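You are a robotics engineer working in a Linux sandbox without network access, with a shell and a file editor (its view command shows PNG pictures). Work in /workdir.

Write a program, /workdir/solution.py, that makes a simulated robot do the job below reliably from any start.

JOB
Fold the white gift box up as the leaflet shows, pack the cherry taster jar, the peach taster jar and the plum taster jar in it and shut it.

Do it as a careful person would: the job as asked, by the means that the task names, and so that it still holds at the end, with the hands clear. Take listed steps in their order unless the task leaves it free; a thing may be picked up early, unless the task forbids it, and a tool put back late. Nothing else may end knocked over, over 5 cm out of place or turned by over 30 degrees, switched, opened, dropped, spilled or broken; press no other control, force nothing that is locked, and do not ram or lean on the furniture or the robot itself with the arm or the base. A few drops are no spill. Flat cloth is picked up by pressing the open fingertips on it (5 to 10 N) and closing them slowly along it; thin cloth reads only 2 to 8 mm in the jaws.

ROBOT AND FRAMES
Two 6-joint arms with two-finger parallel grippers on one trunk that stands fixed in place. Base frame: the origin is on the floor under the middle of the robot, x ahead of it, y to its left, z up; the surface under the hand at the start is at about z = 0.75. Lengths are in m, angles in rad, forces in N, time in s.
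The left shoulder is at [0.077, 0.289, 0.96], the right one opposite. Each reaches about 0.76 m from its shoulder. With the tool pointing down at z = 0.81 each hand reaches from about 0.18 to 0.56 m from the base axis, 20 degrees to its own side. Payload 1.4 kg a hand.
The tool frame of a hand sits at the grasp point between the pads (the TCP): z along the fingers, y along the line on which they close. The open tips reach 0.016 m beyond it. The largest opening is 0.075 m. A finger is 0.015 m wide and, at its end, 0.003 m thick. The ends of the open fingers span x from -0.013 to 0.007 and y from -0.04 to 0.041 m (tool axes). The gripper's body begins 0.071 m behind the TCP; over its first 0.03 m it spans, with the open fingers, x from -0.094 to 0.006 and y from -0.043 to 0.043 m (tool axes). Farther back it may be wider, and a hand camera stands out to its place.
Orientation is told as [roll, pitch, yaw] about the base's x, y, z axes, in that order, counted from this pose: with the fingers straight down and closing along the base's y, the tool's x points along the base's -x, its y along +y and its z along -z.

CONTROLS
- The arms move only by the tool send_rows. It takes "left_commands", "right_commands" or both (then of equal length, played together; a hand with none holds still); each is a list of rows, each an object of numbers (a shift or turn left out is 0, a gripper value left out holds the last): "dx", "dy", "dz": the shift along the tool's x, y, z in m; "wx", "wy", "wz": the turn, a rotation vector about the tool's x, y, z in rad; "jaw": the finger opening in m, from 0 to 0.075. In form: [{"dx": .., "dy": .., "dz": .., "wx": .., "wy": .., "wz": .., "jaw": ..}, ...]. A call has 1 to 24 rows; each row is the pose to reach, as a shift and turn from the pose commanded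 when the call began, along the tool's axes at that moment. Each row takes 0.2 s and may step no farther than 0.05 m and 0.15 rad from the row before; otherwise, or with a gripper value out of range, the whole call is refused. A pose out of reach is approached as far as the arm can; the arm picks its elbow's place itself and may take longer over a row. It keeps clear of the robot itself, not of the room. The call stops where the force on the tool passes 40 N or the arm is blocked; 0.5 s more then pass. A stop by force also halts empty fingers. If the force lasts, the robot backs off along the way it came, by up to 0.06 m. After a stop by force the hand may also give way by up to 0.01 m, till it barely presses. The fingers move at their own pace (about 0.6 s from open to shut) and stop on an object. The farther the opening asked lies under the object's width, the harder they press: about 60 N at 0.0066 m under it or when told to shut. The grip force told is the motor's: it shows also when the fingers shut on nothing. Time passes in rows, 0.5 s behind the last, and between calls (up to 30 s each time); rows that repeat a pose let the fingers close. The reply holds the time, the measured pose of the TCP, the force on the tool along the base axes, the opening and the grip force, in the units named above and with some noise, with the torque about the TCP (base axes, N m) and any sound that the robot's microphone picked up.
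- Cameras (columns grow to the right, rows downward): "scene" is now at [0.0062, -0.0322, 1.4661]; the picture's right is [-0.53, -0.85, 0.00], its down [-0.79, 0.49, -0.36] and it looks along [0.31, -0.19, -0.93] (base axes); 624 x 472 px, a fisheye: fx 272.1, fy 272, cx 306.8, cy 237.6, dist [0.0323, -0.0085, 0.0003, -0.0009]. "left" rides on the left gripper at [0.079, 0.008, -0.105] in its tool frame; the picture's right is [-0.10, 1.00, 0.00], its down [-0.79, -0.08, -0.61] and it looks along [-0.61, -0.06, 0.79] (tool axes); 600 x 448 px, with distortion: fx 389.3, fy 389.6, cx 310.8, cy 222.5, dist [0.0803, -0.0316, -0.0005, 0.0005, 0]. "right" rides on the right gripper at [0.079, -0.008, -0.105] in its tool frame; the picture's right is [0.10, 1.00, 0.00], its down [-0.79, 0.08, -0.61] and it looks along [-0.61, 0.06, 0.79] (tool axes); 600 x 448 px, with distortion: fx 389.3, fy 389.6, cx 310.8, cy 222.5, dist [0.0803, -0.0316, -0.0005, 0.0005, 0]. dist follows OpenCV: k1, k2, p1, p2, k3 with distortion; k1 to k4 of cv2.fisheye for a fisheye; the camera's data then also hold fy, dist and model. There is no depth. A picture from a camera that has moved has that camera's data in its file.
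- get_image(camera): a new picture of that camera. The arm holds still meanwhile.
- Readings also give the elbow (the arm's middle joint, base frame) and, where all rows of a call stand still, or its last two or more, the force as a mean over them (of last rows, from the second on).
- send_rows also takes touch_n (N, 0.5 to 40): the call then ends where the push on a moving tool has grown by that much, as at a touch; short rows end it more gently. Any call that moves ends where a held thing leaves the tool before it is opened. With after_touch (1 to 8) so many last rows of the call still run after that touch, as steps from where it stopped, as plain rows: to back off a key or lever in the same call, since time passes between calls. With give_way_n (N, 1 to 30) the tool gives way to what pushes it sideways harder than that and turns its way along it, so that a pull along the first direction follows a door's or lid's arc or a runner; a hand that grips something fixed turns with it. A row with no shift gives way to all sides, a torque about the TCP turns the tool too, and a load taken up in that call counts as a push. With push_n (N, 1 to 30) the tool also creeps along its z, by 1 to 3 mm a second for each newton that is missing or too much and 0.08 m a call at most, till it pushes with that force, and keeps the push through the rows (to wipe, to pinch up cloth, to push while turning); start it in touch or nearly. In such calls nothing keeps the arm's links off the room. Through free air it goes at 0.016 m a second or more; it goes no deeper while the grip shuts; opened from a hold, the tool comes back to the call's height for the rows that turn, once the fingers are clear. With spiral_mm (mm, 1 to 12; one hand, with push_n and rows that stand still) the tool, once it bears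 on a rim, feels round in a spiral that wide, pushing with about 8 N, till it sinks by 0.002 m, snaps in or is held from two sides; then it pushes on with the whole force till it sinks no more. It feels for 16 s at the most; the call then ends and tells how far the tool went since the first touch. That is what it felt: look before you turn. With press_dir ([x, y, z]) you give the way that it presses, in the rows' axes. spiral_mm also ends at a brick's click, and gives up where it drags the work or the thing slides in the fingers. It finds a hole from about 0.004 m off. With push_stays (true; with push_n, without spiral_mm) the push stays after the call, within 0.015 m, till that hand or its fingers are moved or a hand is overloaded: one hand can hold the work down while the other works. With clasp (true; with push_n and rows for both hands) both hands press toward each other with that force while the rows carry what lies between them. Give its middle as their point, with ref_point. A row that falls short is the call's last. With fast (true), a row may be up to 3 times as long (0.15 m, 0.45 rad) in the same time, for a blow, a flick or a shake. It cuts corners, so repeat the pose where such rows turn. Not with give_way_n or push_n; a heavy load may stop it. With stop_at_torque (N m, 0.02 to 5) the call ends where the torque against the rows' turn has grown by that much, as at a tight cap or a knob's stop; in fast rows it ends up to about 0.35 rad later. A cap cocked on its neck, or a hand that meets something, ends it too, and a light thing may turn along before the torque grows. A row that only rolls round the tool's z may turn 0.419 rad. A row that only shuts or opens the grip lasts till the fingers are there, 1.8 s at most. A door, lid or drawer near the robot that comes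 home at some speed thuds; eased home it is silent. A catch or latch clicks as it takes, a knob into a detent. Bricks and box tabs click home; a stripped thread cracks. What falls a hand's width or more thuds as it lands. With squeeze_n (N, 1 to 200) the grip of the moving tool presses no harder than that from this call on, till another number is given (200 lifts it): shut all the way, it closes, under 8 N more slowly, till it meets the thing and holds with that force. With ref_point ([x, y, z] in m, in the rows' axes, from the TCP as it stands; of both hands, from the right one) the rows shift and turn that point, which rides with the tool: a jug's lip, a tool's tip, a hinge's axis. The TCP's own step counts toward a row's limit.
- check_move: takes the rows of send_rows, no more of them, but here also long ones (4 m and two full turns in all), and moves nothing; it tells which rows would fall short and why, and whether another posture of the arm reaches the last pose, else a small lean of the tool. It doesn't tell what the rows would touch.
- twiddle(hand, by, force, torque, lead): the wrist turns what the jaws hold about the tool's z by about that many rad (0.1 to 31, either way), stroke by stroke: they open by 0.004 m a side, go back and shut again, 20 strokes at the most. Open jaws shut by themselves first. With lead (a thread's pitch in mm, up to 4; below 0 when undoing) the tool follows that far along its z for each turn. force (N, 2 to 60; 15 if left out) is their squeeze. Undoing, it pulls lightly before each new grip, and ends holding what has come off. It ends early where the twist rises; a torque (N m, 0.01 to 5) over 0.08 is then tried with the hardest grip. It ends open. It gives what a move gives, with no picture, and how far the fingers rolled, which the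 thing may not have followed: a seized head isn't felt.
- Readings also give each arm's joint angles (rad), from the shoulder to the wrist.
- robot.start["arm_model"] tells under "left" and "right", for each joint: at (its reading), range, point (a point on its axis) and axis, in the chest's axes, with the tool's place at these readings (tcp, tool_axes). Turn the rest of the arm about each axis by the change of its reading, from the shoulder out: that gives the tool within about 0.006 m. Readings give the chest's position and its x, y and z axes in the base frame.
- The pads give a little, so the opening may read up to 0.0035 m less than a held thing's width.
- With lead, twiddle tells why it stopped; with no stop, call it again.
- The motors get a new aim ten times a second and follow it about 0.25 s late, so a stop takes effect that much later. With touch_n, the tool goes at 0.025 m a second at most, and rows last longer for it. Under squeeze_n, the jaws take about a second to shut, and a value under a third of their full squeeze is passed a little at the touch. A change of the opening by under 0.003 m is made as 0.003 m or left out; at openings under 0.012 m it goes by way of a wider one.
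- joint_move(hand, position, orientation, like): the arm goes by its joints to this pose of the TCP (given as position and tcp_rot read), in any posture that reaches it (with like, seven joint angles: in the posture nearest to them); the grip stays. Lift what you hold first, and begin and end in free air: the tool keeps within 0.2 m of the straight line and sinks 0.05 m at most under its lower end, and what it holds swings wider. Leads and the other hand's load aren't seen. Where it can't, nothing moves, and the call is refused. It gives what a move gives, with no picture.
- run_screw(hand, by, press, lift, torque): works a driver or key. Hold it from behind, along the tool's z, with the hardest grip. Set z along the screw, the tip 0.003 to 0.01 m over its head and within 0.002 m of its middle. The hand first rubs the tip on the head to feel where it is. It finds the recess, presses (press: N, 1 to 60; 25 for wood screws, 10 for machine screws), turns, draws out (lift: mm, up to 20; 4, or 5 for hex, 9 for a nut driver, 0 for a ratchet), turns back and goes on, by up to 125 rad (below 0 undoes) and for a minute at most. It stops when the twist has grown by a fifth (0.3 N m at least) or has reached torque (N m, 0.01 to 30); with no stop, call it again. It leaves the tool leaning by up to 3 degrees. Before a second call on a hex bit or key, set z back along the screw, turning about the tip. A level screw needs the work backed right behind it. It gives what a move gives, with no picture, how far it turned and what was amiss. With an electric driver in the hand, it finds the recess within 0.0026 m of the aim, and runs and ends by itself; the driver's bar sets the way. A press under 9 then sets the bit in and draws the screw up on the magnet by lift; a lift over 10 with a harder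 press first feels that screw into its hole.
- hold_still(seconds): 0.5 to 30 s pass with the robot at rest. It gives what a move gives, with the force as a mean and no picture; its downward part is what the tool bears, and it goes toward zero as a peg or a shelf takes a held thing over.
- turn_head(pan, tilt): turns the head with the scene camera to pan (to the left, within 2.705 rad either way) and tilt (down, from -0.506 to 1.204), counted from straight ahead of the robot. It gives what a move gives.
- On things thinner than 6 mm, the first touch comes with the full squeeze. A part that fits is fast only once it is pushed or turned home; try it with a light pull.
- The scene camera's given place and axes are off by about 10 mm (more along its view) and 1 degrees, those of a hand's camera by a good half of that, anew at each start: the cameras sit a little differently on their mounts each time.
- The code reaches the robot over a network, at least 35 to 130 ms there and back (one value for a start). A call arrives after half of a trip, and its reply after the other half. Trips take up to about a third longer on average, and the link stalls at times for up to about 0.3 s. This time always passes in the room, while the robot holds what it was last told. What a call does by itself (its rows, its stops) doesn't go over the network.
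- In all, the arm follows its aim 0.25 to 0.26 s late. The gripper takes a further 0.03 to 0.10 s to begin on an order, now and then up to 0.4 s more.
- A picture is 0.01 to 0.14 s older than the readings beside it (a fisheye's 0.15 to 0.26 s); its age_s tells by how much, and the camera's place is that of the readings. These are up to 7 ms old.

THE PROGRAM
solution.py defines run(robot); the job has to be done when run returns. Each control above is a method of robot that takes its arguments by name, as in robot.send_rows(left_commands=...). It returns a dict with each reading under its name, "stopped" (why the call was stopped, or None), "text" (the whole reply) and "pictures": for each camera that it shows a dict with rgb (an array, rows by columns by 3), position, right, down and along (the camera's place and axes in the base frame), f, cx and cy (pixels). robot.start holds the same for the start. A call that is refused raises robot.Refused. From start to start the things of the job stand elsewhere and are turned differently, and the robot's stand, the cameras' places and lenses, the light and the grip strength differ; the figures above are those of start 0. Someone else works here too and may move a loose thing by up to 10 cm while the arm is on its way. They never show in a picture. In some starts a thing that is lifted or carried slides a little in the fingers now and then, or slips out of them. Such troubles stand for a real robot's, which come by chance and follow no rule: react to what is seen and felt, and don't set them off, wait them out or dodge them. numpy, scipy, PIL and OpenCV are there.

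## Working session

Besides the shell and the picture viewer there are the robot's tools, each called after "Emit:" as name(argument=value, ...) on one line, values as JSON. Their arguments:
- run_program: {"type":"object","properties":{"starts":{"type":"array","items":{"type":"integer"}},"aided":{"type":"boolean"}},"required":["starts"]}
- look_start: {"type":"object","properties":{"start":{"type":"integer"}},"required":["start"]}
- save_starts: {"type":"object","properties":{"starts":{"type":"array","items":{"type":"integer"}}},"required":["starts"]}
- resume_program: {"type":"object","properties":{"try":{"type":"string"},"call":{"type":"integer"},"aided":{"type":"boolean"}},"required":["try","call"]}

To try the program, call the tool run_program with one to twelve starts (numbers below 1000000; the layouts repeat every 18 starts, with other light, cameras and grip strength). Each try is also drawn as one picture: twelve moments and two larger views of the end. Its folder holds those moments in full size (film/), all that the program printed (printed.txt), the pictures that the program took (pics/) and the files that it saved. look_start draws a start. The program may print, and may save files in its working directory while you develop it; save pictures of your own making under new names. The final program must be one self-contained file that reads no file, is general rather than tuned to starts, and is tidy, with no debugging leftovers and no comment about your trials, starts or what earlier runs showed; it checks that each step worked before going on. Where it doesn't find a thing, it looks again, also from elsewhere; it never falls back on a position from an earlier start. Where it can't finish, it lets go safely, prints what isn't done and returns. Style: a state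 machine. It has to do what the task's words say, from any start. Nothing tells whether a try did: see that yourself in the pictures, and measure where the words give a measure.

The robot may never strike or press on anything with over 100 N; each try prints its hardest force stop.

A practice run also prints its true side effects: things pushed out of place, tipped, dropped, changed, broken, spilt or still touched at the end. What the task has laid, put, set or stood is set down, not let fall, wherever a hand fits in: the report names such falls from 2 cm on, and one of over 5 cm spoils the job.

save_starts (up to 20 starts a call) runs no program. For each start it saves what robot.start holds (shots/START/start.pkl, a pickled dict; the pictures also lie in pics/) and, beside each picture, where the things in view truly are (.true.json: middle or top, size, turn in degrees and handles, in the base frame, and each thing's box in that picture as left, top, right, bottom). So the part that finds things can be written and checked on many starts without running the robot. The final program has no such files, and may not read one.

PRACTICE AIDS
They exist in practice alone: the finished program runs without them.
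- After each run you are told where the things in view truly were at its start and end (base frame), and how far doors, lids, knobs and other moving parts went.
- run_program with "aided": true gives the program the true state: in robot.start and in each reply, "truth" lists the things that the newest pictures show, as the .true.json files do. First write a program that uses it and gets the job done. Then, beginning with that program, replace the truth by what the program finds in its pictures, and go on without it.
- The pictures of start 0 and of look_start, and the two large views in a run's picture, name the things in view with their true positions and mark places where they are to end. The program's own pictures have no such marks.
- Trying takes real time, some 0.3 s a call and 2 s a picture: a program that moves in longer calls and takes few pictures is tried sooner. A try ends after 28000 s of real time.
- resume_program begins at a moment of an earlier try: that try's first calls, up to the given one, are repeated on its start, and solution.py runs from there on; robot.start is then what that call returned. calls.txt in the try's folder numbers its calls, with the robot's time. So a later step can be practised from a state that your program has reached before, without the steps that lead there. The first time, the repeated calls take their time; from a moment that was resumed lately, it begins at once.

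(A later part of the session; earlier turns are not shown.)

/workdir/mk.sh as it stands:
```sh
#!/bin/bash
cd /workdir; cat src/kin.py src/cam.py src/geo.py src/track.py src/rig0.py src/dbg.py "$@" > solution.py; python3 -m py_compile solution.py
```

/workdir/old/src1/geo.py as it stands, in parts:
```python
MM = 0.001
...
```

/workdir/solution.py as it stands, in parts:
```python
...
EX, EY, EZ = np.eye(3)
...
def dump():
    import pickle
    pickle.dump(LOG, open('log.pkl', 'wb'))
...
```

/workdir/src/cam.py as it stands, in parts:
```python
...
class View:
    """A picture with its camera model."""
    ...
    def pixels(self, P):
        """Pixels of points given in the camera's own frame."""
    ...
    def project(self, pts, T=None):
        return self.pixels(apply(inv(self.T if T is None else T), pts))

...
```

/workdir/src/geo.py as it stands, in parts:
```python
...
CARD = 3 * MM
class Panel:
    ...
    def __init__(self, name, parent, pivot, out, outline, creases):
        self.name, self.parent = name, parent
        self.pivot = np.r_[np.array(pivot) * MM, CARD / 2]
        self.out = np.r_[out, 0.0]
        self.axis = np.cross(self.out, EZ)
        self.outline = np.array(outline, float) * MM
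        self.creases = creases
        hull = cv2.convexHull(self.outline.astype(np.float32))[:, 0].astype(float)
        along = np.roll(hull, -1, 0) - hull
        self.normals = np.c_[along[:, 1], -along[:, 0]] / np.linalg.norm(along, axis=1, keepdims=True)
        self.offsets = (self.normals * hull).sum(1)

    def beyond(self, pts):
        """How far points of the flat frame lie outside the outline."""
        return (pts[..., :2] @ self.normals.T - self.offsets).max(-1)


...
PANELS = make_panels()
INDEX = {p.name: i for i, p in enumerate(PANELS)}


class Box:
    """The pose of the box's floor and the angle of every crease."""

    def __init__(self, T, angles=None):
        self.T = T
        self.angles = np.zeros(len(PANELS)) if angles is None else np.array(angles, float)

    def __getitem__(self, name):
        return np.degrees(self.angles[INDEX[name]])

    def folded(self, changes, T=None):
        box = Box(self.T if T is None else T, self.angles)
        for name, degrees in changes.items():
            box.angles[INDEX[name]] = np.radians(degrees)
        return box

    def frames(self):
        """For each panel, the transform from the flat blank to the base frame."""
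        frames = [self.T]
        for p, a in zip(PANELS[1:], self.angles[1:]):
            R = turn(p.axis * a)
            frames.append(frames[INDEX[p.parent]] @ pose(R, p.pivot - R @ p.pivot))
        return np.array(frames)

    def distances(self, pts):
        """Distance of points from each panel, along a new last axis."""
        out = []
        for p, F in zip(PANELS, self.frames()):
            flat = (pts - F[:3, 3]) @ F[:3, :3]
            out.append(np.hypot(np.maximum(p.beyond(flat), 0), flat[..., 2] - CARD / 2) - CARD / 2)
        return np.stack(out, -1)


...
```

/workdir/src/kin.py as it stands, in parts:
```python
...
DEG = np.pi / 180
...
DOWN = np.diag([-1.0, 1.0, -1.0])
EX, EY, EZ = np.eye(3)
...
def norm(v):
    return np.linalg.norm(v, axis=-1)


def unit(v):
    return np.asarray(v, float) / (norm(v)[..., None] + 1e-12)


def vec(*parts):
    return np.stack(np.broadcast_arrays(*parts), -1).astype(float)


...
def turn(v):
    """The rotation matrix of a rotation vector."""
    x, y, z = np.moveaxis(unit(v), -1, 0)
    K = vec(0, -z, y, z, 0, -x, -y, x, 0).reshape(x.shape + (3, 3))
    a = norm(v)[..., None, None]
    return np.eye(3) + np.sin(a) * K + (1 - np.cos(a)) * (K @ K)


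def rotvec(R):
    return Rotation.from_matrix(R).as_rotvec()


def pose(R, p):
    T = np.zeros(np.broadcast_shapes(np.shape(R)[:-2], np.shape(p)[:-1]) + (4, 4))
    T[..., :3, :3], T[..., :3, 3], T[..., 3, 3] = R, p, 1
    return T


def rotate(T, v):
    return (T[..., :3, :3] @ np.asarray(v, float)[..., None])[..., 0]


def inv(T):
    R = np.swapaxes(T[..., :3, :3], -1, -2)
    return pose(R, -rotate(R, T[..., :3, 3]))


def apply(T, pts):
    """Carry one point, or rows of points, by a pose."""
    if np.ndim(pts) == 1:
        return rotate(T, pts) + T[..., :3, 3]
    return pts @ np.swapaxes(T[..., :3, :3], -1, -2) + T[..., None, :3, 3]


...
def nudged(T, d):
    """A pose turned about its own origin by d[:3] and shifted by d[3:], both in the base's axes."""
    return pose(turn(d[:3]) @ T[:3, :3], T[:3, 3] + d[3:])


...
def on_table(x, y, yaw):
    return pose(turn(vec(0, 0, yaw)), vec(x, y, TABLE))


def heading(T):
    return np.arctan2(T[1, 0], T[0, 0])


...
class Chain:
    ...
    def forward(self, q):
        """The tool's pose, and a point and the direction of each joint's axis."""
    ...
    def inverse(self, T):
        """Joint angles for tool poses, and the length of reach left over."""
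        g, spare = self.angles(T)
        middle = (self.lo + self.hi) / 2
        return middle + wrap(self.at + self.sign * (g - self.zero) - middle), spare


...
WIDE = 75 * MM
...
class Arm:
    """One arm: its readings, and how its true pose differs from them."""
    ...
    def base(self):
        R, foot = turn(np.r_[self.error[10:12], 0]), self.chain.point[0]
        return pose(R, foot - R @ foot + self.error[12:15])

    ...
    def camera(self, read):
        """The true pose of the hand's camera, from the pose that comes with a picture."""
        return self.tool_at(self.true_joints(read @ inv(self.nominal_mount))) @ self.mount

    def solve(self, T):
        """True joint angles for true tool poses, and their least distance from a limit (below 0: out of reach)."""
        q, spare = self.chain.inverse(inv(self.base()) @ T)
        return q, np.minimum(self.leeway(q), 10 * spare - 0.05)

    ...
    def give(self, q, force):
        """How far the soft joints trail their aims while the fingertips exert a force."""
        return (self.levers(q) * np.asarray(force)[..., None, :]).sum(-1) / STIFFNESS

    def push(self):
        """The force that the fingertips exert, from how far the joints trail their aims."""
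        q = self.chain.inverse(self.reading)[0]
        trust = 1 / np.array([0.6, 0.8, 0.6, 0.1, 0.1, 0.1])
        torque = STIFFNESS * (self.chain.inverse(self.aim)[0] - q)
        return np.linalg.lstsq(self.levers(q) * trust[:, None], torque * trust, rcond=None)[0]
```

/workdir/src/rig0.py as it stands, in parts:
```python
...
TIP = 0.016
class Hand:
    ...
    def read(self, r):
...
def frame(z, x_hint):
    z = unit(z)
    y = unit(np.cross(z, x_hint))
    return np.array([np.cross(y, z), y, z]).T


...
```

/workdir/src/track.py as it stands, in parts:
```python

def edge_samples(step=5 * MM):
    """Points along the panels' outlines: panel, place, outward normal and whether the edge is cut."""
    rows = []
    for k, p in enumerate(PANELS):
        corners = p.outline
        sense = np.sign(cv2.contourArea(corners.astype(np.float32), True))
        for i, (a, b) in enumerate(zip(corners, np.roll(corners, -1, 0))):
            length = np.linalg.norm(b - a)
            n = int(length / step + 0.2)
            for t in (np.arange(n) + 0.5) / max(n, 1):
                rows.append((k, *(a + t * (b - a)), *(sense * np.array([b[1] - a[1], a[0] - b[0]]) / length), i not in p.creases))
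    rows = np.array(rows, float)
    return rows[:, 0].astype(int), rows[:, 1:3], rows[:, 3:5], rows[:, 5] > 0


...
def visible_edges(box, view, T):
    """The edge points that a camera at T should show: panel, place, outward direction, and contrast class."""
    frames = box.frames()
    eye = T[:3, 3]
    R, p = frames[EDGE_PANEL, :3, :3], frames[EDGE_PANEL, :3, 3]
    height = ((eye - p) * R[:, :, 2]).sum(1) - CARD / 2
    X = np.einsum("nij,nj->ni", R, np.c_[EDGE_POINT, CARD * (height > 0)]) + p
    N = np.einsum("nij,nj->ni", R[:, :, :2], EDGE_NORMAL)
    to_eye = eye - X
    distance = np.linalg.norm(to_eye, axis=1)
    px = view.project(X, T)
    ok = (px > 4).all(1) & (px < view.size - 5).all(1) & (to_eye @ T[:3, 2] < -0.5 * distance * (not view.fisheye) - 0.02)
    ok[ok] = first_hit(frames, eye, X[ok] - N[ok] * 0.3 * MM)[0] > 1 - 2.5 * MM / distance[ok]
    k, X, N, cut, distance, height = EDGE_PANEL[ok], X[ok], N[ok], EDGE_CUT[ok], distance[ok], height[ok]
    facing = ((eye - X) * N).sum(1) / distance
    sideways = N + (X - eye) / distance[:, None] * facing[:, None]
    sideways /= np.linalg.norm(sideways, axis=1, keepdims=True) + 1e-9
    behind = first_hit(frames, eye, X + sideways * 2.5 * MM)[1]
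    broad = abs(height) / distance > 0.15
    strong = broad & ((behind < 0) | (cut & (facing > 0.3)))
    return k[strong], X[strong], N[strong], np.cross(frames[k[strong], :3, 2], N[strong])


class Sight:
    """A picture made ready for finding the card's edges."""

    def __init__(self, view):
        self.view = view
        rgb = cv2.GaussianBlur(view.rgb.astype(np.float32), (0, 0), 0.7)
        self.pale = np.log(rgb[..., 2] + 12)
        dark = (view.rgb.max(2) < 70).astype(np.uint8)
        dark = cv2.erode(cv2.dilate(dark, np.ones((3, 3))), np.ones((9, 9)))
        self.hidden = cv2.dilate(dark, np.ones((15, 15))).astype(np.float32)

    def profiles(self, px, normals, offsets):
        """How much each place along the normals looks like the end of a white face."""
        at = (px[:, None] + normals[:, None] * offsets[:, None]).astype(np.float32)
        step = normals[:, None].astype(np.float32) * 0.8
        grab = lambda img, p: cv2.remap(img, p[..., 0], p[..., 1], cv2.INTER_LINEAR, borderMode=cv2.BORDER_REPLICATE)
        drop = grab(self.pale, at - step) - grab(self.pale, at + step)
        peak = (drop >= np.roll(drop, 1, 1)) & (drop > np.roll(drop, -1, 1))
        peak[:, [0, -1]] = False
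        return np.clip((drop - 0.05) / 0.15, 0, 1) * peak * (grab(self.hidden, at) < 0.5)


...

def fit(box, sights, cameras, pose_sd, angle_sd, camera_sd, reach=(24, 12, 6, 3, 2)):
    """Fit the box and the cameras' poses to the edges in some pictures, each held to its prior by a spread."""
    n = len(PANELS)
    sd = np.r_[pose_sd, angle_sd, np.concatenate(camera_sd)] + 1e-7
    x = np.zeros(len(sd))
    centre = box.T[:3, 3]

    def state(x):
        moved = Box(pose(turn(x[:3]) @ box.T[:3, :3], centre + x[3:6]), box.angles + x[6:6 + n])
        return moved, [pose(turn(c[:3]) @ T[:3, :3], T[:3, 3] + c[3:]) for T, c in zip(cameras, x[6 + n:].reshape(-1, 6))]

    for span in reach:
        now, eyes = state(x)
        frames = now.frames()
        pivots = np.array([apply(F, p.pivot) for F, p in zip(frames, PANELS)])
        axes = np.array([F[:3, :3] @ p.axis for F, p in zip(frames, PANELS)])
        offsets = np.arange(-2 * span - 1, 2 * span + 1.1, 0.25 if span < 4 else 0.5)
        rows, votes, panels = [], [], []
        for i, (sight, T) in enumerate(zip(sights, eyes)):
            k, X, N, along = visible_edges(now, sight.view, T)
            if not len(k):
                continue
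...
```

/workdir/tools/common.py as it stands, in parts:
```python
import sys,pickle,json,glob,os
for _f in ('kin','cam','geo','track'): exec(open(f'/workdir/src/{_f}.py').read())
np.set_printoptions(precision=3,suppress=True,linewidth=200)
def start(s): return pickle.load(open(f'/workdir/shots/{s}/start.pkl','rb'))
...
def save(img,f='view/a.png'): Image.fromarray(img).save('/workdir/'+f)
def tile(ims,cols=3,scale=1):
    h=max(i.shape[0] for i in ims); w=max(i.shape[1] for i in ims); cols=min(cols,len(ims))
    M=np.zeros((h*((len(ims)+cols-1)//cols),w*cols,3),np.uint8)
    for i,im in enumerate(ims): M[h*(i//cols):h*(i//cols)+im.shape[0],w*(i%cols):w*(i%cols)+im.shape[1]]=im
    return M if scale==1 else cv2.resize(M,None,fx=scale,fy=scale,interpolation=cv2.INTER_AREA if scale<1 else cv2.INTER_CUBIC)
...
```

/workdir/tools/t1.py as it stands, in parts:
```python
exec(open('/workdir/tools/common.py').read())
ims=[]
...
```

View /workdir/view/a.png

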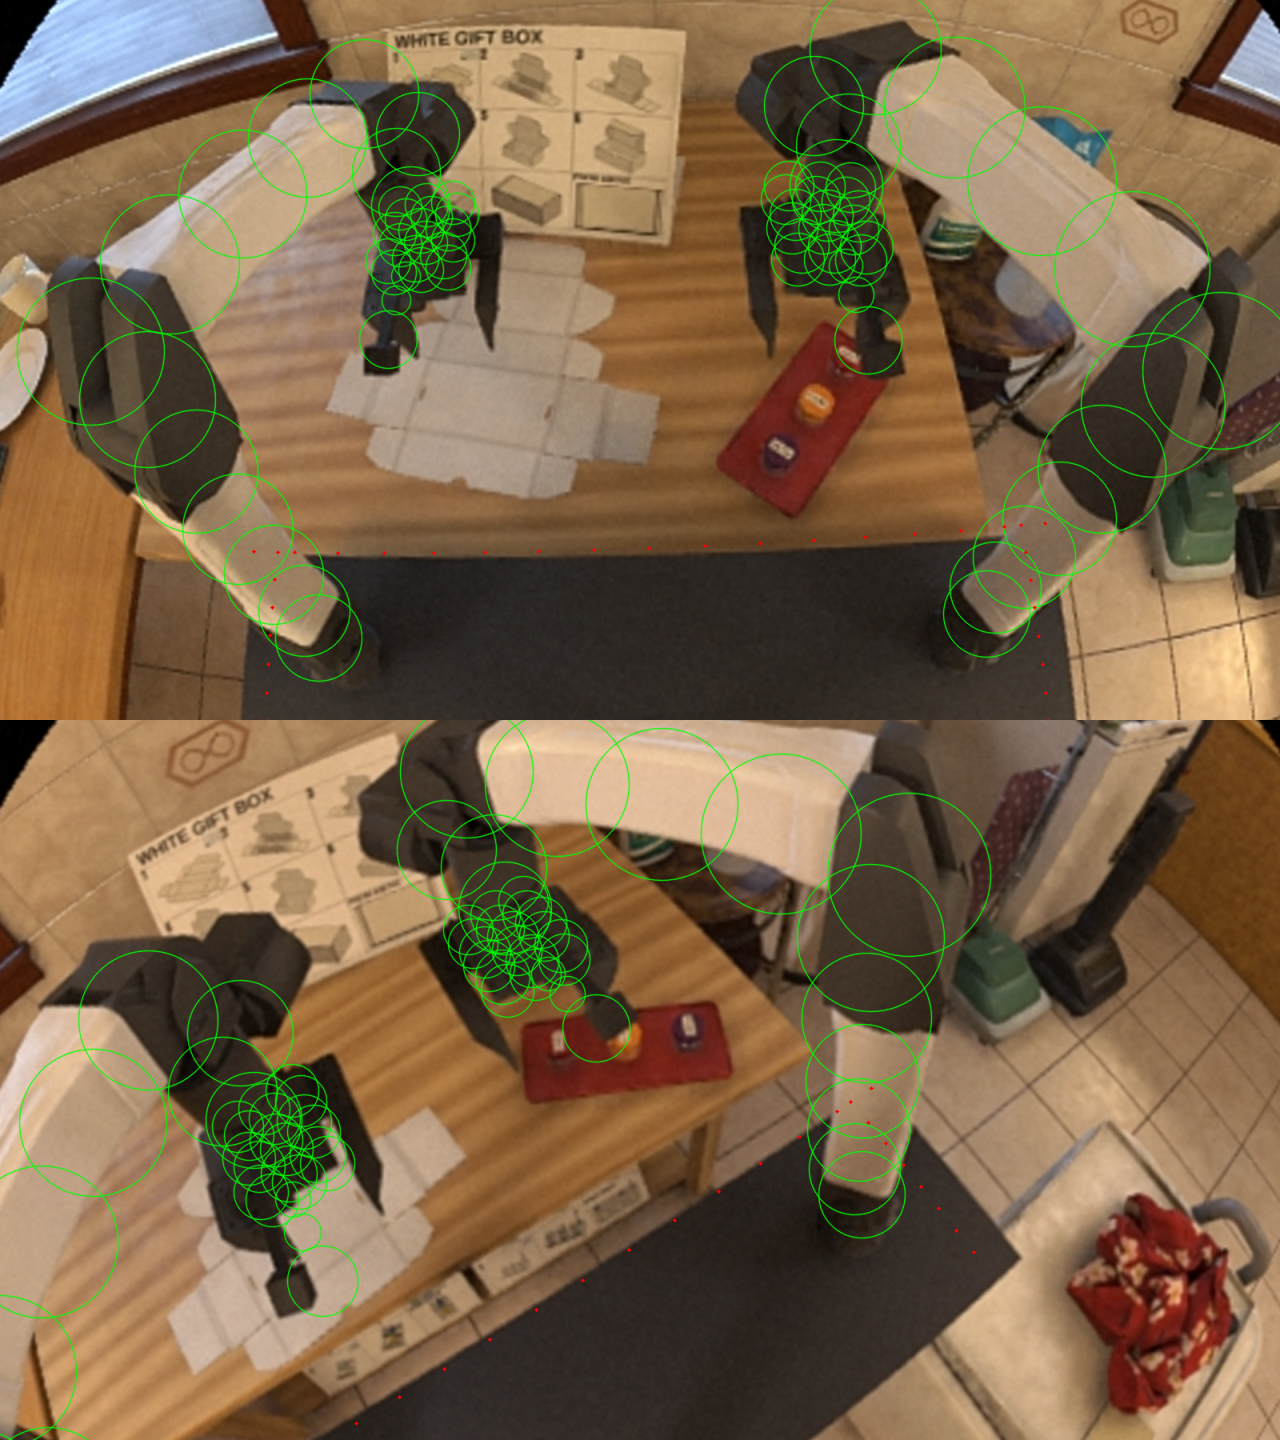

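```bash
cd /workdir; python3 - <<'EOF'
s=open('src/geo.py').read()
i=s.index('    def distances(self, pts):')
s=s[:i]+'''    def spot(self, name, x, y, z):
        """Where a point of a panel is, given in millimetres on the flat blank; z is 0 on its outer face."""
        return rotate(self.frames[INDEX[name]], vec(x, y, z) * MM) + self.frames[INDEX[name], :3, 3]

    def corners(self):
        return [apply(F, np.c_[p.outline, np.zeros(len(p.outline))]) for p, F in zip(PANELS, self.frames)]

    def distance(self, pts):
        """Distance of points from the nearest panel that doesn't lie flat under the floor's level."""
        nearest = np.ones(pts.shape[:-1], np.float32)
        for p, F, corners in zip(PANELS, self.frames.astype(np.float32), self.corners()):
            if corners[:, 2].max() > self.T[2, 3] + 3 * MM:
                flat = (pts - F[:3, 3]) @ F[:3, :3]
                nearest = np.minimum(nearest, np.hypot(np.maximum(p.beyond(flat), 0), flat[..., 2] - CARD / 2))
        return nearest - CARD / 2
'''
a=s.index('    def __init__(self, T, angles=None):'); b=s.index('    def spot(')
s=s[:a]+'''    def __init__(self, T, angles=None):
        self.T = T
        self.angles = np.zeros(len(PANELS)) if angles is None else np.array(angles, float)
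        frames = [T]
        for p, R in zip(PANELS[1:], turn(CREASE_AXES * self.angles[:, None])[1:]):
            frames.append(frames[INDEX[p.parent]] @ pose(R, p.pivot - R @ p.pivot))
        self.frames = np.array(frames)

    def __getitem__(self, name):
        return self.angles[INDEX[name]] / DEG

    def folded(self, changes):
        angles = self.angles.copy()
        for name, degrees in changes.items():
            angles[INDEX[name]] = degrees * DEG
        return Box(self.T, angles)

    def at(self, T):
        return Box(T, self.angles)

'''+s[b:]
s=s.replace('INDEX = {p.name: i for i, p in enumerate(PANELS)}','INDEX = {p.name: i for i, p in enumerate(PANELS)}\nCREASE_AXES = np.array([p.axis for p in PANELS])')
s=s.replace('"""The pose of the box\'s floor and the angle of every crease."""','"""The pose of the box\'s floor, the angle of every crease, and where these carry each panel."""')
s=s.replace("""        hull = cv2.convexHull(self.outline.astype(np.float32))[:, 0].astype(float)
        along = np.roll(hull, -1, 0) - hull
        self.normals = np.c_[along[:, 1], -along[:, 0]] / np.linalg.norm(along, axis=1, keepdims=True)
""","""        hull = cv2.convexHull(self.outline.astype(np.float32))[:, 0]
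        along = np.roll(hull, -1, 0) - hull
        self.normals = unit(np.c_[along[:, 1], -along[:, 0]]).astype(np.float32)
""")
s=s.replace("        return (pts[..., :2] @ self.normals.T - self.offsets).max(-1)","        return (self.normals @ pts.reshape(-1, 3)[:, :2].T - self.offsets[:, None]).max(0).reshape(pts.shape[:-1])")
open('src/geo.py','w').write(s)

s=open('src/track.py').read()
s=s.replace('box.frames()','box.frames').replace('now.frames()','now.frames')
s=s.replace('\n\ndef edge_samples','\n\n# ---------------------------------------------------------------- following the box in pictures\n\ndef edge_samples',1)
a=s.index('    def __init__(self, view):'); b=s.index('    def profiles')
s=s[:a]+'''    def __init__(self, view, T, balls):
        self.view, self.T = view, T
        rgb = cv2.GaussianBlur(view.rgb.astype(np.float32), (0, 0), 0.7)
        self.pale = np.log(rgb[..., 2] + 12)
        self.hidden = np.zeros(self.pale.shape, np.float32)
        centres = apply(inv(T), balls[:, :3])
        ring = np.linspace(0, 2 * np.pi, 12, endpoint=False)
        for c, r in zip(centres, balls[:, 3] + 3 * MM):
            if c[2] > 0.3 * norm(c) and norm(c) > 1.2 * r:
                u = unit(np.cross(c, EX))
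                rim = c + r * (np.outer(np.cos(ring), u) + np.outer(np.sin(ring), np.cross(unit(c), u)))
                cv2.fillConvexPoly(self.hidden, np.clip(view.pixels(rim), -2000, 2000).astype(np.int32), 1)

'''+s[b:]
s=s.replace('def fit(box, sights, cameras, pose_sd, angle_sd, camera_sd, reach=(24, 12, 6, 3, 2)):','def fit(box, sights, pose_sd, angle_sd, camera_sd, reach=(24, 12, 6, 3, 2)):')
a=s.index('    centre = box.T[:3, 3]'); b=s.index('    for span in reach')
s=s[:a]+'''
    def state(x):
        eyes = [nudged(sight.T, c) for sight, c in zip(sights, x[6 + n:].reshape(-1, 6))]
        return Box(nudged(box.T, x[:6]), box.angles + x[6:6 + n]), eyes

'''+s[b:]
open('src/track.py','w').write(s)
EOF
cat > src/plan.py <<'EOF'


# ---------------------------------------------------------------- room to move

FINGER = np.array([(-3.5, 13.5, 2), (3.5, 13.5, 2), (-9, 6, 2.5), (3.5, 6, 2.5), (-17, -3, 3), (-7, -3, 3), (3, -3, 3),
                   (-26, -13, 4), (-12, -13, 4), (2, -13, 4), (-36, -24, 6), (-18, -24, 6), (0, -24, 6),
                   (-54, -37, 8), (-36, -37, 8), (-19, -37, 8), (-2, -37, 8),
                   (-80, -52, 11), (-56, -52, 11), (-30, -52, 11), (-5, -52, 11)]) * MM
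BODY = np.array([(x, y, z, 20) for x in (-75, -44, -13) for y in (-25, 0, 25) for z in (-72, -88)]
                + [(-44, 0, -120, 34), (-44, 0, -160, 36), (15, 0, -100, 12), (45, 0, -108, 12), (82, 0, -110, 22)]) * MM


def hand_balls(jaw):
    """Balls (x, y, z, radius) that fill a hand, in its tool frame."""
    x, z, r = FINGER.T
    return np.vstack([np.c_[x, s * (jaw / 2 + r), z, r] for s in (1, -1)] + [BODY])


def link_balls(arm, q):
    """The tool's pose, and the centres and radii of balls that fill the arm from its foot to its wrist."""
    T, P, axes = arm.chain.forward(q)
    foot, shoulder, elbow, wrist, bend = np.moveaxis(P, -2, 0)[:5]
    back = np.cross(unit(wrist - elbow), axes[..., 2, :])
    balls = [(foot, 45)] + [(shoulder + t * (elbow - shoulder), 42) for t in (0, 0.25, 0.5, 0.75, 1)]
    balls += [(elbow + t * (wrist - elbow) + back * 50 * MM * (1 - t), 42) for t in (0, 0.25, 0.5, 0.75, 1)]
    balls += [(bend, 38), (bend + axes[..., 4, :] * 25 * MM, 35)]
    centres = apply(arm.base(), np.stack([c for c, _ in balls], -2))
    return arm.base() @ T, centres, np.array([r for _, r in balls]) * MM


def all_balls(arm):
    """The balls of an arm as it stands, in the base frame."""
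    T, centres, radii = link_balls(arm, arm.q)
    hand = hand_balls(arm.gap)
    return np.c_[np.vstack([apply(T, hand[:, :3]), centres]), np.r_[hand[:, 3], radii]]
EOF
cat > src/rig.py <<'EOF'


# ---------------------------------------------------------------- the robot

class Rig:
    """Moves the arms along paths of true joint angles, and takes pictures."""

    def __init__(self, robot):
        self.robot = robot
        self.arms = [Arm(robot.start, side) for side in ("left", "right")]
        self.scene_error = np.zeros(6)
        self.reply = robot.start

    def other(self, arm):
        return self.arms[arm is self.arms[0]]

    def take(self, reply):
        self.reply = reply
        for arm in self.arms:
            arm.read(reply)
        return reply

    def rows(self, arm, aims, jaws, speed):
        """Poses and jaw openings, one for each row, along straight lines between aims of the joints."""
        keys = np.c_[np.vstack([arm.chain.inverse(arm.aim)[0], aims]), np.r_[arm.jaw, jaws]]
        along = lambda t: np.stack([np.interp(t, np.arange(len(keys)), k) for k in keys.T], -1)
        t = np.linspace(0, len(aims), 16 * len(aims) + 1)
        fine = along(t)
        T = arm.chain.forward(fine[:, :6])[0]
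        steps = np.max([norm(np.diff(T[:, :3, 3], axis=0)) / (0.2 * speed),
                        norm(rotvec(T[1:, :3, :3] @ np.swapaxes(T[:-1, :3, :3], 1, 2))) / min(0.13, 1.2 * speed),
                        np.abs(np.diff(fine[:, :6], axis=0)).max(1) / 0.16, np.abs(np.diff(fine[:, 6])) / 0.02], 0)
        count = np.r_[0, np.cumsum(steps + 1e-6)]
        path = along(np.interp(np.linspace(0, count[-1], int(count[-1]) + 2)[1:], count, t))
        return arm.chain.forward(path[:, :6])[0], path[:, 6]

    def move(self, arm, qs, jaws=None, forces=np.zeros(3), speed=0.18, rest=0, **options):
        """Go through joint angles, leaning on the soft joints so that the fingertips exert the forces."""
        qs = np.atleast_2d(qs)
        jaws = np.broadcast_to(arm.jaw if jaws is None else jaws, len(qs))
        poses, jaws = self.rows(arm, qs - arm.bend(qs) + arm.give(qs, forces), jaws, speed)
        steps = list(zip(poses, jaws)) + [(poses[-1], jaws[-1])] * rest
        for i in range(0, len(steps), 24):
            back, rows = inv(arm.aim), []
            for T, jaw in steps[i:i + 24]:
                D = back @ T
                rows.append(dict(zip(("dx", "dy", "dz", "wx", "wy", "wz"), map(float, np.r_[D[:3, 3], rotvec(D[:3, :3])]))))
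                if abs(jaw - arm.jaw) > 4 * MM or (jaw == jaws[-1] and jaw != arm.jaw):
                    rows[-1]["jaw"] = arm.jaw = float(np.clip(jaw, 0, WIDE))
            self.take(self.robot.send_rows(**{arm.side + "_commands": rows}, **options))
            if self.reply["stopped"]:
                arm.aim = arm.reading
                return False
            arm.aim = T
        return True

    def sight(self, arm=None):
        """A picture from a hand's camera, or from the scene camera, with the camera's true pose."""
        name = arm.side if arm else "scene"
        self.picture = self.robot.get_image(camera=name)
        view = View(self.picture["pictures"][name])
        T = arm.camera(view.T) if arm else nudged(view.T, self.scene_error)
        return Sight(view, T, np.vstack([all_balls(a) for a in self.arms]))
EOF
cat > src/dbg.py <<'EOF'


np.set_printoptions(precision=3, suppress=True, linewidth=220)
SHORT = {'front wall': 'front', 'back wall': 'back', 'lid': 'lid', 'tuck flap': 'tuck'}
for _s, _l in (('left', -1), ('right', 1)):
    for _a, _b in (('front ear', 'front ear'), ('back ear', 'back ear'), ('outer wall', 'outer'), ('wall top', 'top'), ('inner wall', 'inner'), ('lid wing', 'wing')):
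        SHORT[_s + ' ' + _a] = (_b, _l)
TRUE = {}


def short(name):
    if isinstance(name, str):
        return {'front': 'F', 'back': 'B', 'lid': 'L', 'tuck': 'TK'}.get(name, name)
    return 'lr'[name[1] > 0] + {'front ear': 'fe', 'back ear': 'be', 'outer': 'O', 'top': 'T', 'inner': 'I', 'wing': 'W'}[name[0]]


def truth(r):
    cur = {}
    tr = r.get('truth') or []
    for t in (tr['things'] if isinstance(tr, dict) else tr):
        n = t['name'].replace('white gift box', '').strip()
        cur[SHORT.get(n, n or 'box')] = t
    TRUE.update(cur)
    return cur


def true_box():
    b = TRUE['box']
    return Box(on_table(b['centre'][0], b['centre'][1], b['yaw'] * DEG), [TRUE.get(p.name, {'now': 0})['now'] * DEG for p in PANELS])


def state_text(r):
    cur = truth(r)
    b = cur.get('box')
    s = ' '.join('%s=%d' % (short(k), round(cur[k]['now'])) for k in SHORT.values() if k in cur and abs(cur[k]['now']) > 1.4)
    return s + (' box(%.3f %.3f %.3f y%d t%d)' % (*b['centre'], b['yaw'], b['tilt']) if b else '')


def box_text(box):
    s = ' '.join('%s=%d' % (short(p.name), round(box[p.name])) for p in PANELS[1:] if abs(box[p.name]) > 1.4)
    return s + ' box(%.3f %.3f %.3f y%d t%d)' % (*box.T[:3, 3], round(heading(box.T) / DEG), round(np.arccos(min(box.T[2, 2], 1)) / DEG))


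def note(rig, tag, arm=None, B=None):
    r = rig.reply
    s = ''
    if arm is not None:
        Bi = np.eye(4) if B is None else inv(B)
        s = '%s tip %s push %s gap %.1f' % (arm.side[0], np.round(apply(Bi @ arm.tool, TIP) * 1000).astype(int), np.round(Bi[:3, :3] @ arm.push(), 1), arm.gap * 1000)
    extra = [l for l in r['text'].split('\n') if l and not l.startswith(('stops so', 'left_', 'right_', 'clock', 'chest', 'head', 'left joints', 'right joints'))]
    print('%5.1f %s %s | %s %s' % (r['clock'], tag, s, state_text(r), ' '.join(extra)[:200]))
EOF
sed -i 's/src\/rig0.py/src\/plan.py src\/rig.py/' mk.sh
sed -i "s/('kin','cam','geo','track')/('kin','cam','geo','track','plan','rig','dbg')/" tools/common.py
cat > exp/e12.py <<'EOF'
def run(robot):
    import pickle
    rig=Rig(robot); L,R=rig.arms
    rig.take(robot.turn_head(pan=0.0,tilt=1.1))
    def fr(z,x):
        z=unit(z); y=unit(np.cross(z,x)); return np.array([np.cross(y,z),y,z]).T
    def jump(a,T):
        rig.take(robot.joint_move(hand=a.side,position=[float(v) for v in T[:3,3]],orientation=[float(v) for v in Rotation.from_matrix(T[:3,:3]@DOWN).as_euler('xyz')])); a.aim=T
    jump(L,pose(DOWN,[0.24,0.45,0.98]))
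    data=[]
    # left camera looks horizontally at the right hand
    Rc=fr([0.25,-1,-0.05],[-1,0,0]); TL=None
    for roll in (0,np.pi/2,np.pi,-np.pi/2):
        T=pose(Rc@turn([0,0,roll]),[0.33,0.13,0.97])@inv(L.mount); print(L.solve(T)[1])
        if TL is None or L.solve(T)[1]>L.solve(TL)[1]: TL=T
    jump(R,pose(DOWN,[0.36,-0.2,0.88])); jump(L,TL)
    for roll,jaw in ((0.25,0.075),(0.25+np.pi/2,0.075),(0.25-np.pi/2,0.075),(0.25+np.pi/2,0.0),(1.0,0.03),(-0.6,0.03)):
        T=pose(turn([0,0,roll])@DOWN,[0.39,-0.14,0.86]); q,m=R.solve(T); print(m)
        if m<0.02: continue
        rig.move(R,q,jaw,rest=3)
        for a in (L,None):
            s=rig.sight(a); data.append(dict(view=s.view.__dict__,T=s.T,q=R.q,gap=R.gap))
    # oracle
    jump(L,pose(DOWN,[0.3,0.3,0.95])); jump(R,pose(DOWN,[0.3,-0.3,0.95]))
    rng=np.random.default_rng(0); orc=[]
    def rows(a,q1,n=24):
        q0=a.chain.inverse(a.aim)[0]; qs=q0+np.outer(np.arange(1,n+1)/n,q1-q0); D=inv(a.aim)@a.chain.forward(qs)[0]
        return qs,[dict(zip(("dx","dy","dz","wx","wy","wz"),map(float,np.r_[d[:3,3],rotvec(d[:3,:3])]))) for d in D]
    def rnd(a,p):
        while True:
            T=pose(turn(np.r_[rng.uniform(-1,1,2),0])@turn([0,0,rng.uniform(-3.14,3.14)])@DOWN,p())
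            q=a.chain.inverse(T)[0]
            if a.solve(T)[1]>0.1: return q
    for i in range(160):
        if i%2:
            c=np.array([rng.uniform(.28,.42),rng.uniform(-0.05,.2),0.8]); p=lambda:c+rng.uniform(-.04,.04,3)
            ql,rl=rows(L,rnd(L,p)); qr,rr=rows(R,rnd(R,p)); kw=dict(left_commands=rl,right_commands=rr)
        else:
            p=lambda:np.array([rng.uniform(.12,.28),rng.uniform(-0.1,.5),rng.uniform(.72,.85)])
            ql,rl=rows(L,rnd(L,p)); qr=np.tile(R.chain.inverse(R.aim)[0],(24,1)); kw=dict(left_commands=rl)
        try: r=robot.check_move(**kw); t=r['text']
        except robot.Refused as e: t='REF '+str(e)
        orc.append((ql,qr,t))
        if i<4: print(t[:600])
    pickle.dump(dict(data=data,orc=orc,start={k:v for k,v in robot.start.items()}),open('hand.pkl','wb'))
EOF
./mk.sh exp/e12.py
```

```text
(no output)
```

Emit:
run_program(starts=[15])

```text
start 15: the program ran to its end; ended at 52 s after 186 calls; force stops 0; side effects: none; picture: runs/021_start15/film.png
truly, at the start (base frame, m): white gift box middle [0.421, 0.098, 0.751], turned -106.0 degrees; cherry taster jar middle [0.325, -0.253, 0.773], turned -69.0 degrees; white gift box inside top [0.425, 0.097, 0.753], turned -106.0 degrees; peach taster jar middle [0.4, -0.225, 0.773], turned -69.0 degrees; plum taster jar middle [0.475, -0.196, 0.773], turned -69.0 degrees; white gift box right front ear middle [0.312, 0.013, 0.751], turned to -0.0 degrees (shut 90.0, open 0.0); taster jar tray middle [0.4, -0.225, 0.755], turned -69.0 degrees; white gift box front wall middle [0.342, 0.121, 0.751], turned to 0.0 degrees (shut 90.0, open 0.0); white gift box right inner wall middle [0.367, -0.085, 0.751], turned to -0.0 degrees (shut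 90.0, open 0.0); white gift box right outer wall middle [0.386, -0.021, 0.751], turned to -0.0 degrees (shut 90.0, open 0.0); white gift box right wall top middle [0.376, -0.053, 0.751], turned to -0.0 degrees (shut 90.0, open 0.0); white gift box right back ear middle [0.466, -0.033, 0.751], turned to 0.0 degrees (shut 90.0, open 0.0); white gift box left front ear middle [0.375, 0.229, 0.751], turned to -0.0 degrees (shut 90.0, open 0.0); white gift box back wall middle [0.5, 0.075, 0.751], turned to -0.0 degrees (shut 90.0, open 0.0); white gift box left outer wall middle [0.456, 0.217, 0.751], turned to -0.0 degrees (shut 90.0, open 0.0); white gift box right lid wing middle [0.547, -0.048, 0.751], turned to 0.0 degrees (shut 90.0, open 0.0)
truly, at the end (base frame, m): white gift box middle [0.421, 0.098, 0.751], turned -106.0 degrees; cherry taster jar middle [0.325, -0.253, 0.773], turned -69.0 degrees; white gift box inside top [0.425, 0.097, 0.753], turned -106.0 degrees; peach taster jar middle [0.4, -0.225, 0.773], turned -69.0 degrees; plum taster jar middle [0.475, -0.196, 0.773], turned -69.0 degrees; white gift box left front ear middle [0.375, 0.229, 0.751], turned to -0.0 degrees (shut 90.0, open 0.0); taster jar tray middle [0.4, -0.225, 0.755], turned -69.0 degrees; white gift box left wall top middle [0.465, 0.25, 0.751], turned to -0.0 degrees (shut 90.0, open 0.0); white gift box left inner wall middle [0.474, 0.281, 0.751], turned to -0.0 degrees (shut 90.0, open 0.0); white gift box left outer wall middle [0.456, 0.217, 0.751], turned to -0.0 degrees (shut 90.0, open 0.0); white gift box front wall middle [0.342, 0.121, 0.751], turned to 0.0 degrees (shut 90.0, open 0.0); white gift box right inner wall middle [0.367, -0.085, 0.751], turned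 to -0.0 degrees (shut 90.0, open 0.0); white gift box left back ear middle [0.53, 0.183, 0.751], turned to 0.0 degrees (shut 90.0, open 0.0); white gift box right wall top middle [0.376, -0.053, 0.751], turned to -0.0 degrees (shut 90.0, open 0.0); white gift box right front ear middle [0.312, 0.013, 0.751], turned to -0.0 degrees (shut 90.0, open 0.0); white gift box right outer wall middle [0.386, -0.021, 0.751], turned to -0.0 degrees (shut 90.0, open 0.0)
truly, parts that move: white gift box right front ear turns from 90 (shut) to 0 (open) degrees: -0 at the start, -0 to -0 on the way, -0 at the end; white gift box front wall turns from 90 (shut) to 0 (open) degrees: 0 at the start, 0 to 0 on the way, 0 at the end; white gift box right inner wall turns from 90 (shut) to 0 (open) degrees: -0 at the start, -0 to -0 on the way, -0 at the end; white gift box right outer wall turns from 90 (shut) to 0 (open) degrees: -0 at the start, -0 to -0 on the way, -0 at the end; white gift box right wall top turns from 90 (shut) to 0 (open) degrees: -0 at the start, -0 to -0 on the way, -0 at the end; white gift box right back ear turns from 90 (shut) to 0 (open) degrees: 0 at the start, 0 to 0 on the way, 0 at the end; white gift box left front ear turns from 90 (shut) to 0 (open) degrees: -0 at the start, -0 to -0 on the way, -0 at the end; white gift box back wall turns from 90 (shut) to 0 (open) degrees: -0 at the start, -0 to -0 on the way, -0 at the end
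-1.0078387071894899
-0.2578966723395235
1.0169304775965402
0.1324584950697385
0.515054456235333
0.5823170666372712
0.40821494925329604
0.5823170666372712
0.5265953980143407
0.5580865733286975
every row is in reach
every row is in reach
every row is in reach
right hand would fall short: row 20, 21, 22, 23, 24 (row 20: the arm would meet the other arm; short by 0.018 m and 0.07 rad; another posture of the arm reaches the last pose)
```

```bash
cd /workdir; cat > tools/t2.py <<'EOF'
exec(open('/workdir/tools/common.py').read())
D=pickle.load(open('runs/021_start15/hand.pkl','rb')); st=D['start']; L,R=Arm(st,'left'),Arm(st,'right')
ims=[]
for d in D['data'][::2][:4]:
    v=View.__new__(View); v.__dict__.update(d['view']); S=2
    im=cv2.resize(np.clip((v.rgb/255.)**0.6*255,0,255).astype(np.uint8),None,fx=S,fy=S,interpolation=cv2.INTER_CUBIC)
    T,C,r=link_balls(R,d['q']); b=hand_balls(d['gap'])
    B=np.c_[np.vstack([apply(T,b[:,:3]),C]),np.r_[b[:,3],r]]
    tips=v.project(apply(T,np.array([[0,d['gap']/2,.016],[0,-d['gap']/2,.016]])),d['T'])
    m=np.zeros(im.shape[:2],np.uint8)
    for c in B:
        p=v.project([c[:3]],d['T'])[0]; e=unit(np.cross(c[:3]-d['T'][:3,3],EZ)); rr=norm(v.project([c[:3]+e*c[3]],d['T'])[0]-p)
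        cv2.circle(m,tuple(((p+.5)*S).astype(int)),int(rr*S),1,-1)
    cv2.drawContours(im,cv2.findContours(m,cv2.RETR_LIST,cv2.CHAIN_APPROX_NONE)[0],-1,(0,255,0),1)
    ims.append(im[:,150:1050])
save(tile(ims,2,0.85))
import re,collections
print(collections.Counter(re.sub(r'[\d.]+(, )?','',t)[:130] for _,_,t in D['orc']).most_common(8))
EOF
python3 tools/t2.py
```

```text
[('every row is in reach', 57), ("left hand would fall short: row  (row : the arm would meet the robot's body; short by  m and  rad; no clear posture reaches the la", 48), ('left hand would fall short: row  (row : the arm would meet the other arm; short by  m and  rad; another posture of the arm reaches', 43), ('right hand would fall short: row  (row : the arm would meet the other arm; short by  m and  rad; another posture of the arm reache', 6), ('left hand would fall short: row  (row : the arm would meet the other arm; short by  m and  rad; no clear posture reaches the last ', 2), ("left hand would fall short: row  (row : the arm would meet the robot's body; short by  m and  rad; another posture of the arm reac", 1), ("right hand would fall short: row  (row : the arm would meet the robot's body; short by  m and  rad; no clear posture reaches the l", 1), ('right hand would fall short: row  (row : the arm would meet the other arm; short by  m and  rad; no clear posture reaches the last', 1)]
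```

View /workdir/view/a.png

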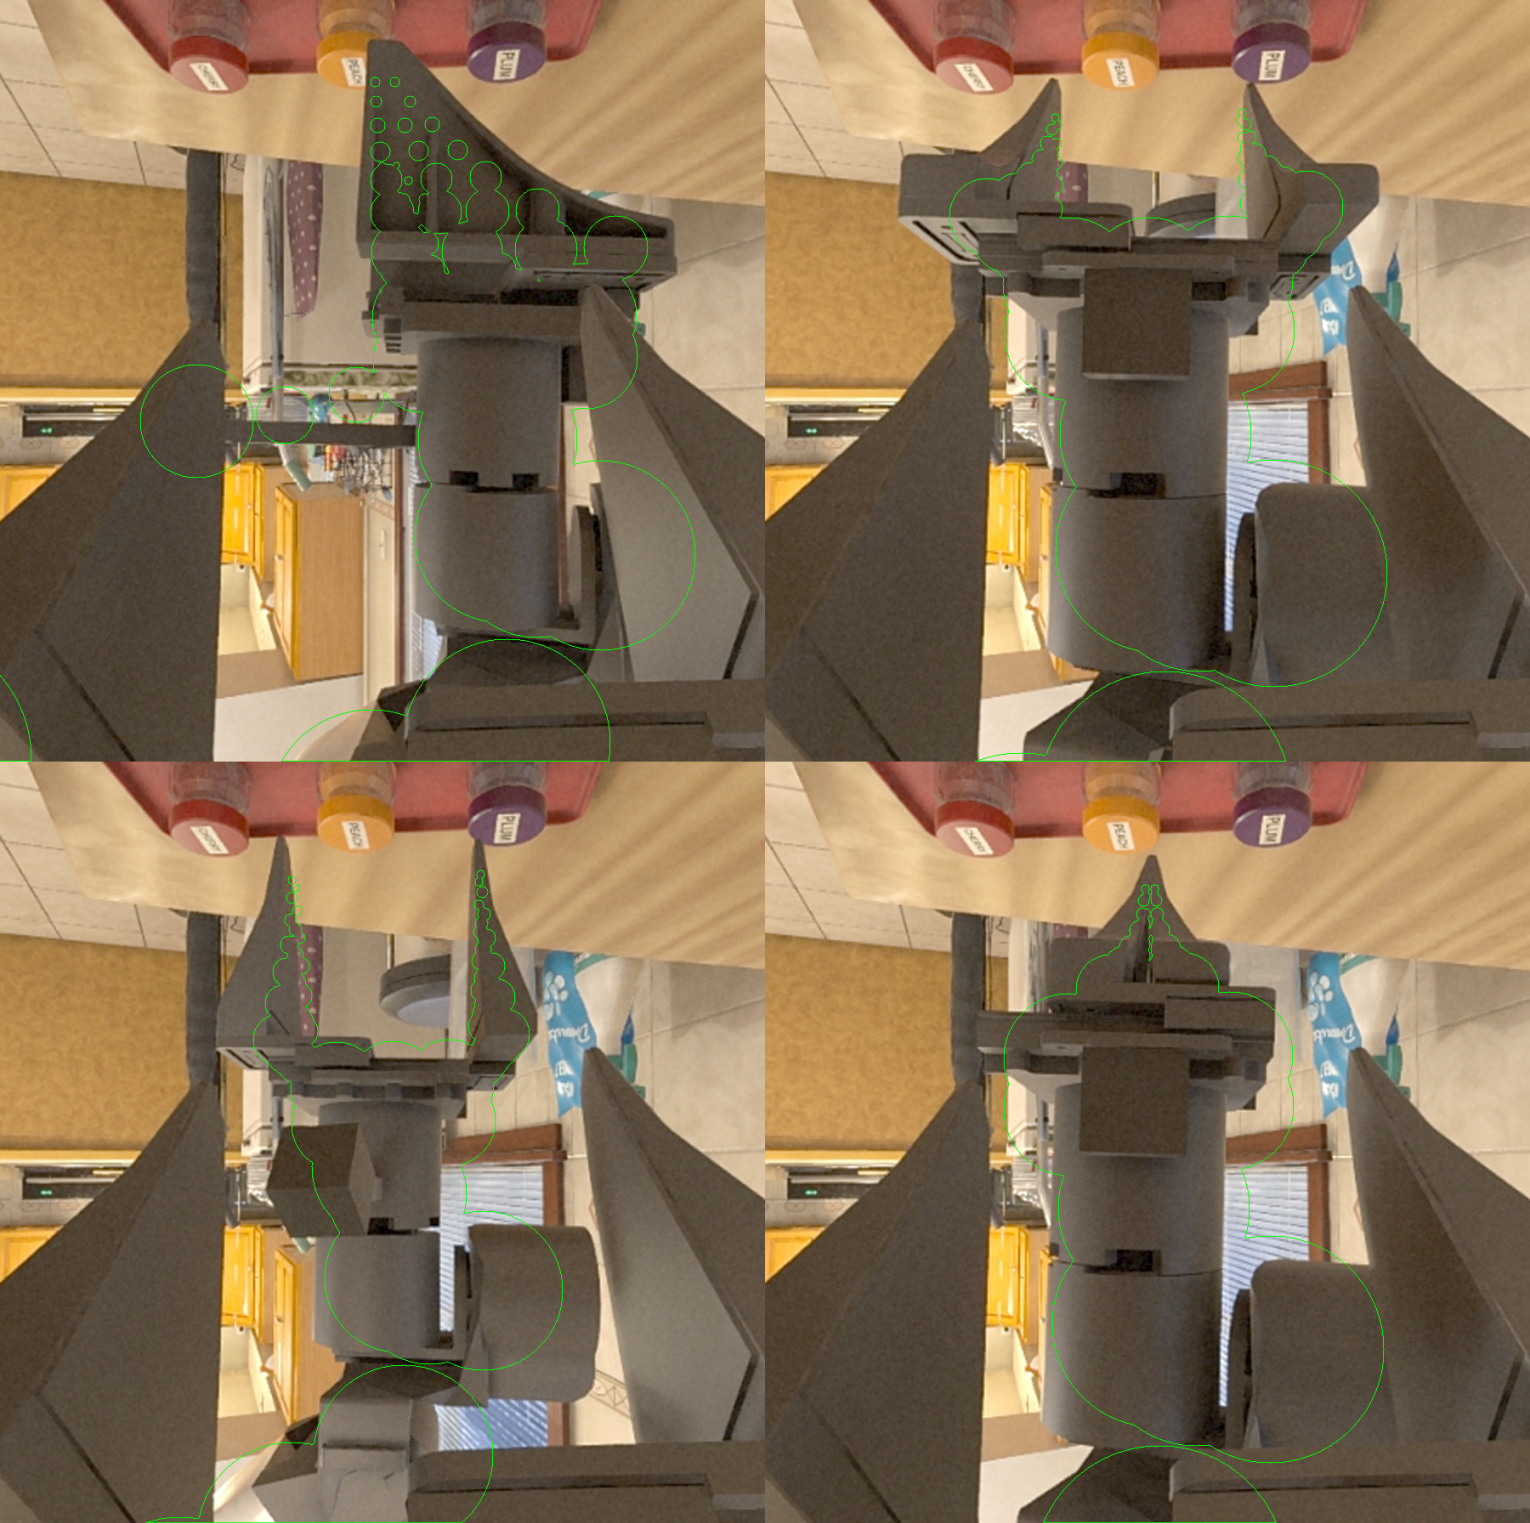

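```bash
cd /workdir; python3 - <<'EOF'
s=open('src/plan.py').read()
a=s.index('FINGER = '); b=s.index('def hand_balls')
s=s[:a]+'''FINGER = np.array([(-3.5, 13.5, 2), (3.5, 13.5, 2), (-10, 6, 2.5), (3.5, 6, 2.5), (-17, -3, 3), (-7, -3, 3), (3, -3, 3),
                   (-26, -13, 4), (-12, -13, 4), (2, -13, 4), (-37, -24, 6), (-18, -24, 6), (0, -24, 6),
                   (-55, -38, 8), (-37, -38, 8), (-19, -38, 8), (-2, -38, 8),
                   (-88, -54, 12), (-67, -52, 12), (-45, -54, 12), (-23, -54, 12), (-2, -54, 12)]) * MM
BODY = np.array([(x, y, -76, 19) for x in (-80, -44, -8) for y in (-28, 0, 28)]
                + [(-44, 0, -110, 33), (-44, 0, -150, 34), (0, 0, -122, 9), (22, 0, -122, 9), (44, 0, -122, 9),
                   (84, 0, -112, 27)]) * MM


'''+s[b:]
s=s.replace("balls += [(bend, 38), (bend + axes[..., 4, :] * 25 * MM, 35)]","balls += [(bend, 40), (bend + axes[..., 4, :] * 45 * MM, 38)]")
open('src/plan.py','w').write(s)
EOF
cat > tools/t3.py <<'EOF'
exec(open('/workdir/tools/common.py').read())
import re
D=pickle.load(open('runs/021_start15/hand.pkl','rb')); st=D['start']; L,R=Arm(st,'left'),Arm(st,'right')
L.error[:]=0; R.error[:]=0
def balls(a,q):
    T,C,r=link_balls(a,q); b=hand_balls(0.075); return np.c_[np.vstack([apply(T,b[:,:3]),C]),np.r_[b[:,3],r]]
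def plate(B):
    d=abs(B[:,:3]-[0,0,0.885])-[0.14,0.39,0.01]; return norm(np.maximum(d,0))+np.minimum(d.max(1),0)-B[:,3]
ap=[];bp=[];okA=[];okB=[]
for ql,qr,t in D['orc']:
    m=re.search(r'row (\d+)',t); k=int(m.group(1))-1 if m else 24
    def dist(i):
        A,B=balls(L,ql[i]),balls(R,qr[i]); d=norm(A[:,None,:3]-B[:,:3])-A[:,None,3]-B[:,3]
        n=len(hand_balls(0)); sel=np.r_[0:n,len(A)-3:len(A)]; p=plate(A[sel])
        own=(norm(A[sel,None,:3]-A[n:n+5,:3])-A[sel,None,3]-A[n:n+5,3]).min()
        return d.min(),p.min(),own,np.unravel_index(d.argmin(),d.shape),p.argmin()
    if k<24:
        x=dist(k)
        if 'other arm' in t.split(')')[0]: ap.append((round(x[0]*1000),)+tuple(map(int,x[3])))
        elif t.startswith('left'): bp.append((round(x[1]*1000),round(x[2]*1000),int(x[4])))
    if k>0:
        x=dist(k-1); okA.append(x[0]); okB.append(x[1])
print('fail arm',sorted(ap)); print('fail body',sorted(bp)); print('ok arm',np.sort(okA)[:30]*1000//1); print('ok body',np.sort(okB)[:30]*1000//1)
EOF
python3 tools/t3.py
```

```text
fail arm [(-53, 71, 46), (-38, 58, 70), (-38, 71, 70), (-38, 71, 71), (-37, 53, 20), (-36, 53, 39), (-36, 70, 39), (-36, 71, 55), (-33, 53, 18), (-33, 71, 54), (-32, 39, 70), (-32, 53, 21), (-32, 53, 58), (-32, 71, 69), (-31, 39, 53), (-31, 70, 17), (-31, 70, 39), (-30, 53, 42), (-30, 71, 70), (-29, 53, 21), (-28, 44, 46), (-28, 71, 70), (-27, 39, 53), (-27, 71, 51), (-26, 71, 70), (-25, 54, 39), (-25, 71, 45), (-24, 44, 49), (-24, 71, 52), (-23, 53, 19), (-23, 71, 7), (-23, 71, 17), (-22, 71, 70), (-22, 71, 70), (-22, 71, 70), (-20, 70, 44), (-19, 70, 44), (-19, 71, 39), (-19, 71, 49), (-17, 71, 69), (-15, 42, 13), (-15, 44, 8), (-15, 45, 70), (-15, 71, 44), (-14, 71, 45), (-11, 71, 70), (-10, 71, 70), (-9, 10, 39), (-5, 32, 44), (-5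, 56, 39), (-5, 71, 39), (8, 70, 70)]
fail body [(-20, 93, 44), (-10, 8, 58), (-10, 54, 58), (-10, 156, 58), (-6, 202, 58), (-3, 58, 58), (-3, 63, 39), (-1, 96, 58), (0, 57, 58), (1, 50, 39), (1, 131, 54), (2, 140, 54), (4, 49, 59), (4, 99, 39), (6, 65, 20), (7, 121, 58), (8, 175, 58), (9, 30, 58), (12, 38, 54), (12, 58, 58), (13, 74, 58), (14, 50, 58), (16, 85, 43), (17, 183, 59), (19, 131, 39), (23, -8, 21), (23, 81, 58), (25, 104, 54), (26, 53, 6), (26, 94, 39), (27, 183, 39), (29, 81, 43), (31, 136, 58), (32, 113, 39), (34, 121, 58), (37, -12, 43), (37, 121, 54), (38, 91, 58), (38, 115, 42), (42, 95, 44), (43, 69, 58), (45, 125, 21), (45, 157, 6), (48, 105, 3), (49, 61, 58), (49, 67, 21), (49, 188, 54), (51, 45, 21), (60, 121, 21), (122, 165, 19)]
ok arm [-40. -37. -37. -36. -35. -32. -32. -28. -27. -27. -27. -26. -26. -26. -24. -24. -24. -23. -22. -22. -21. -21. -21. -20. -20. -20. -20. -18. -18. -17.]
ok body [-24. -21. -14.  -8.  -8.  -7.  -7.  -6.  -4.  -4.  -2.  -2.   3.   4.   9.  10.  11.  11.  11.  12.  12.  13.  13.  16.  16.  16.  17.  18.  18.  21.]
```

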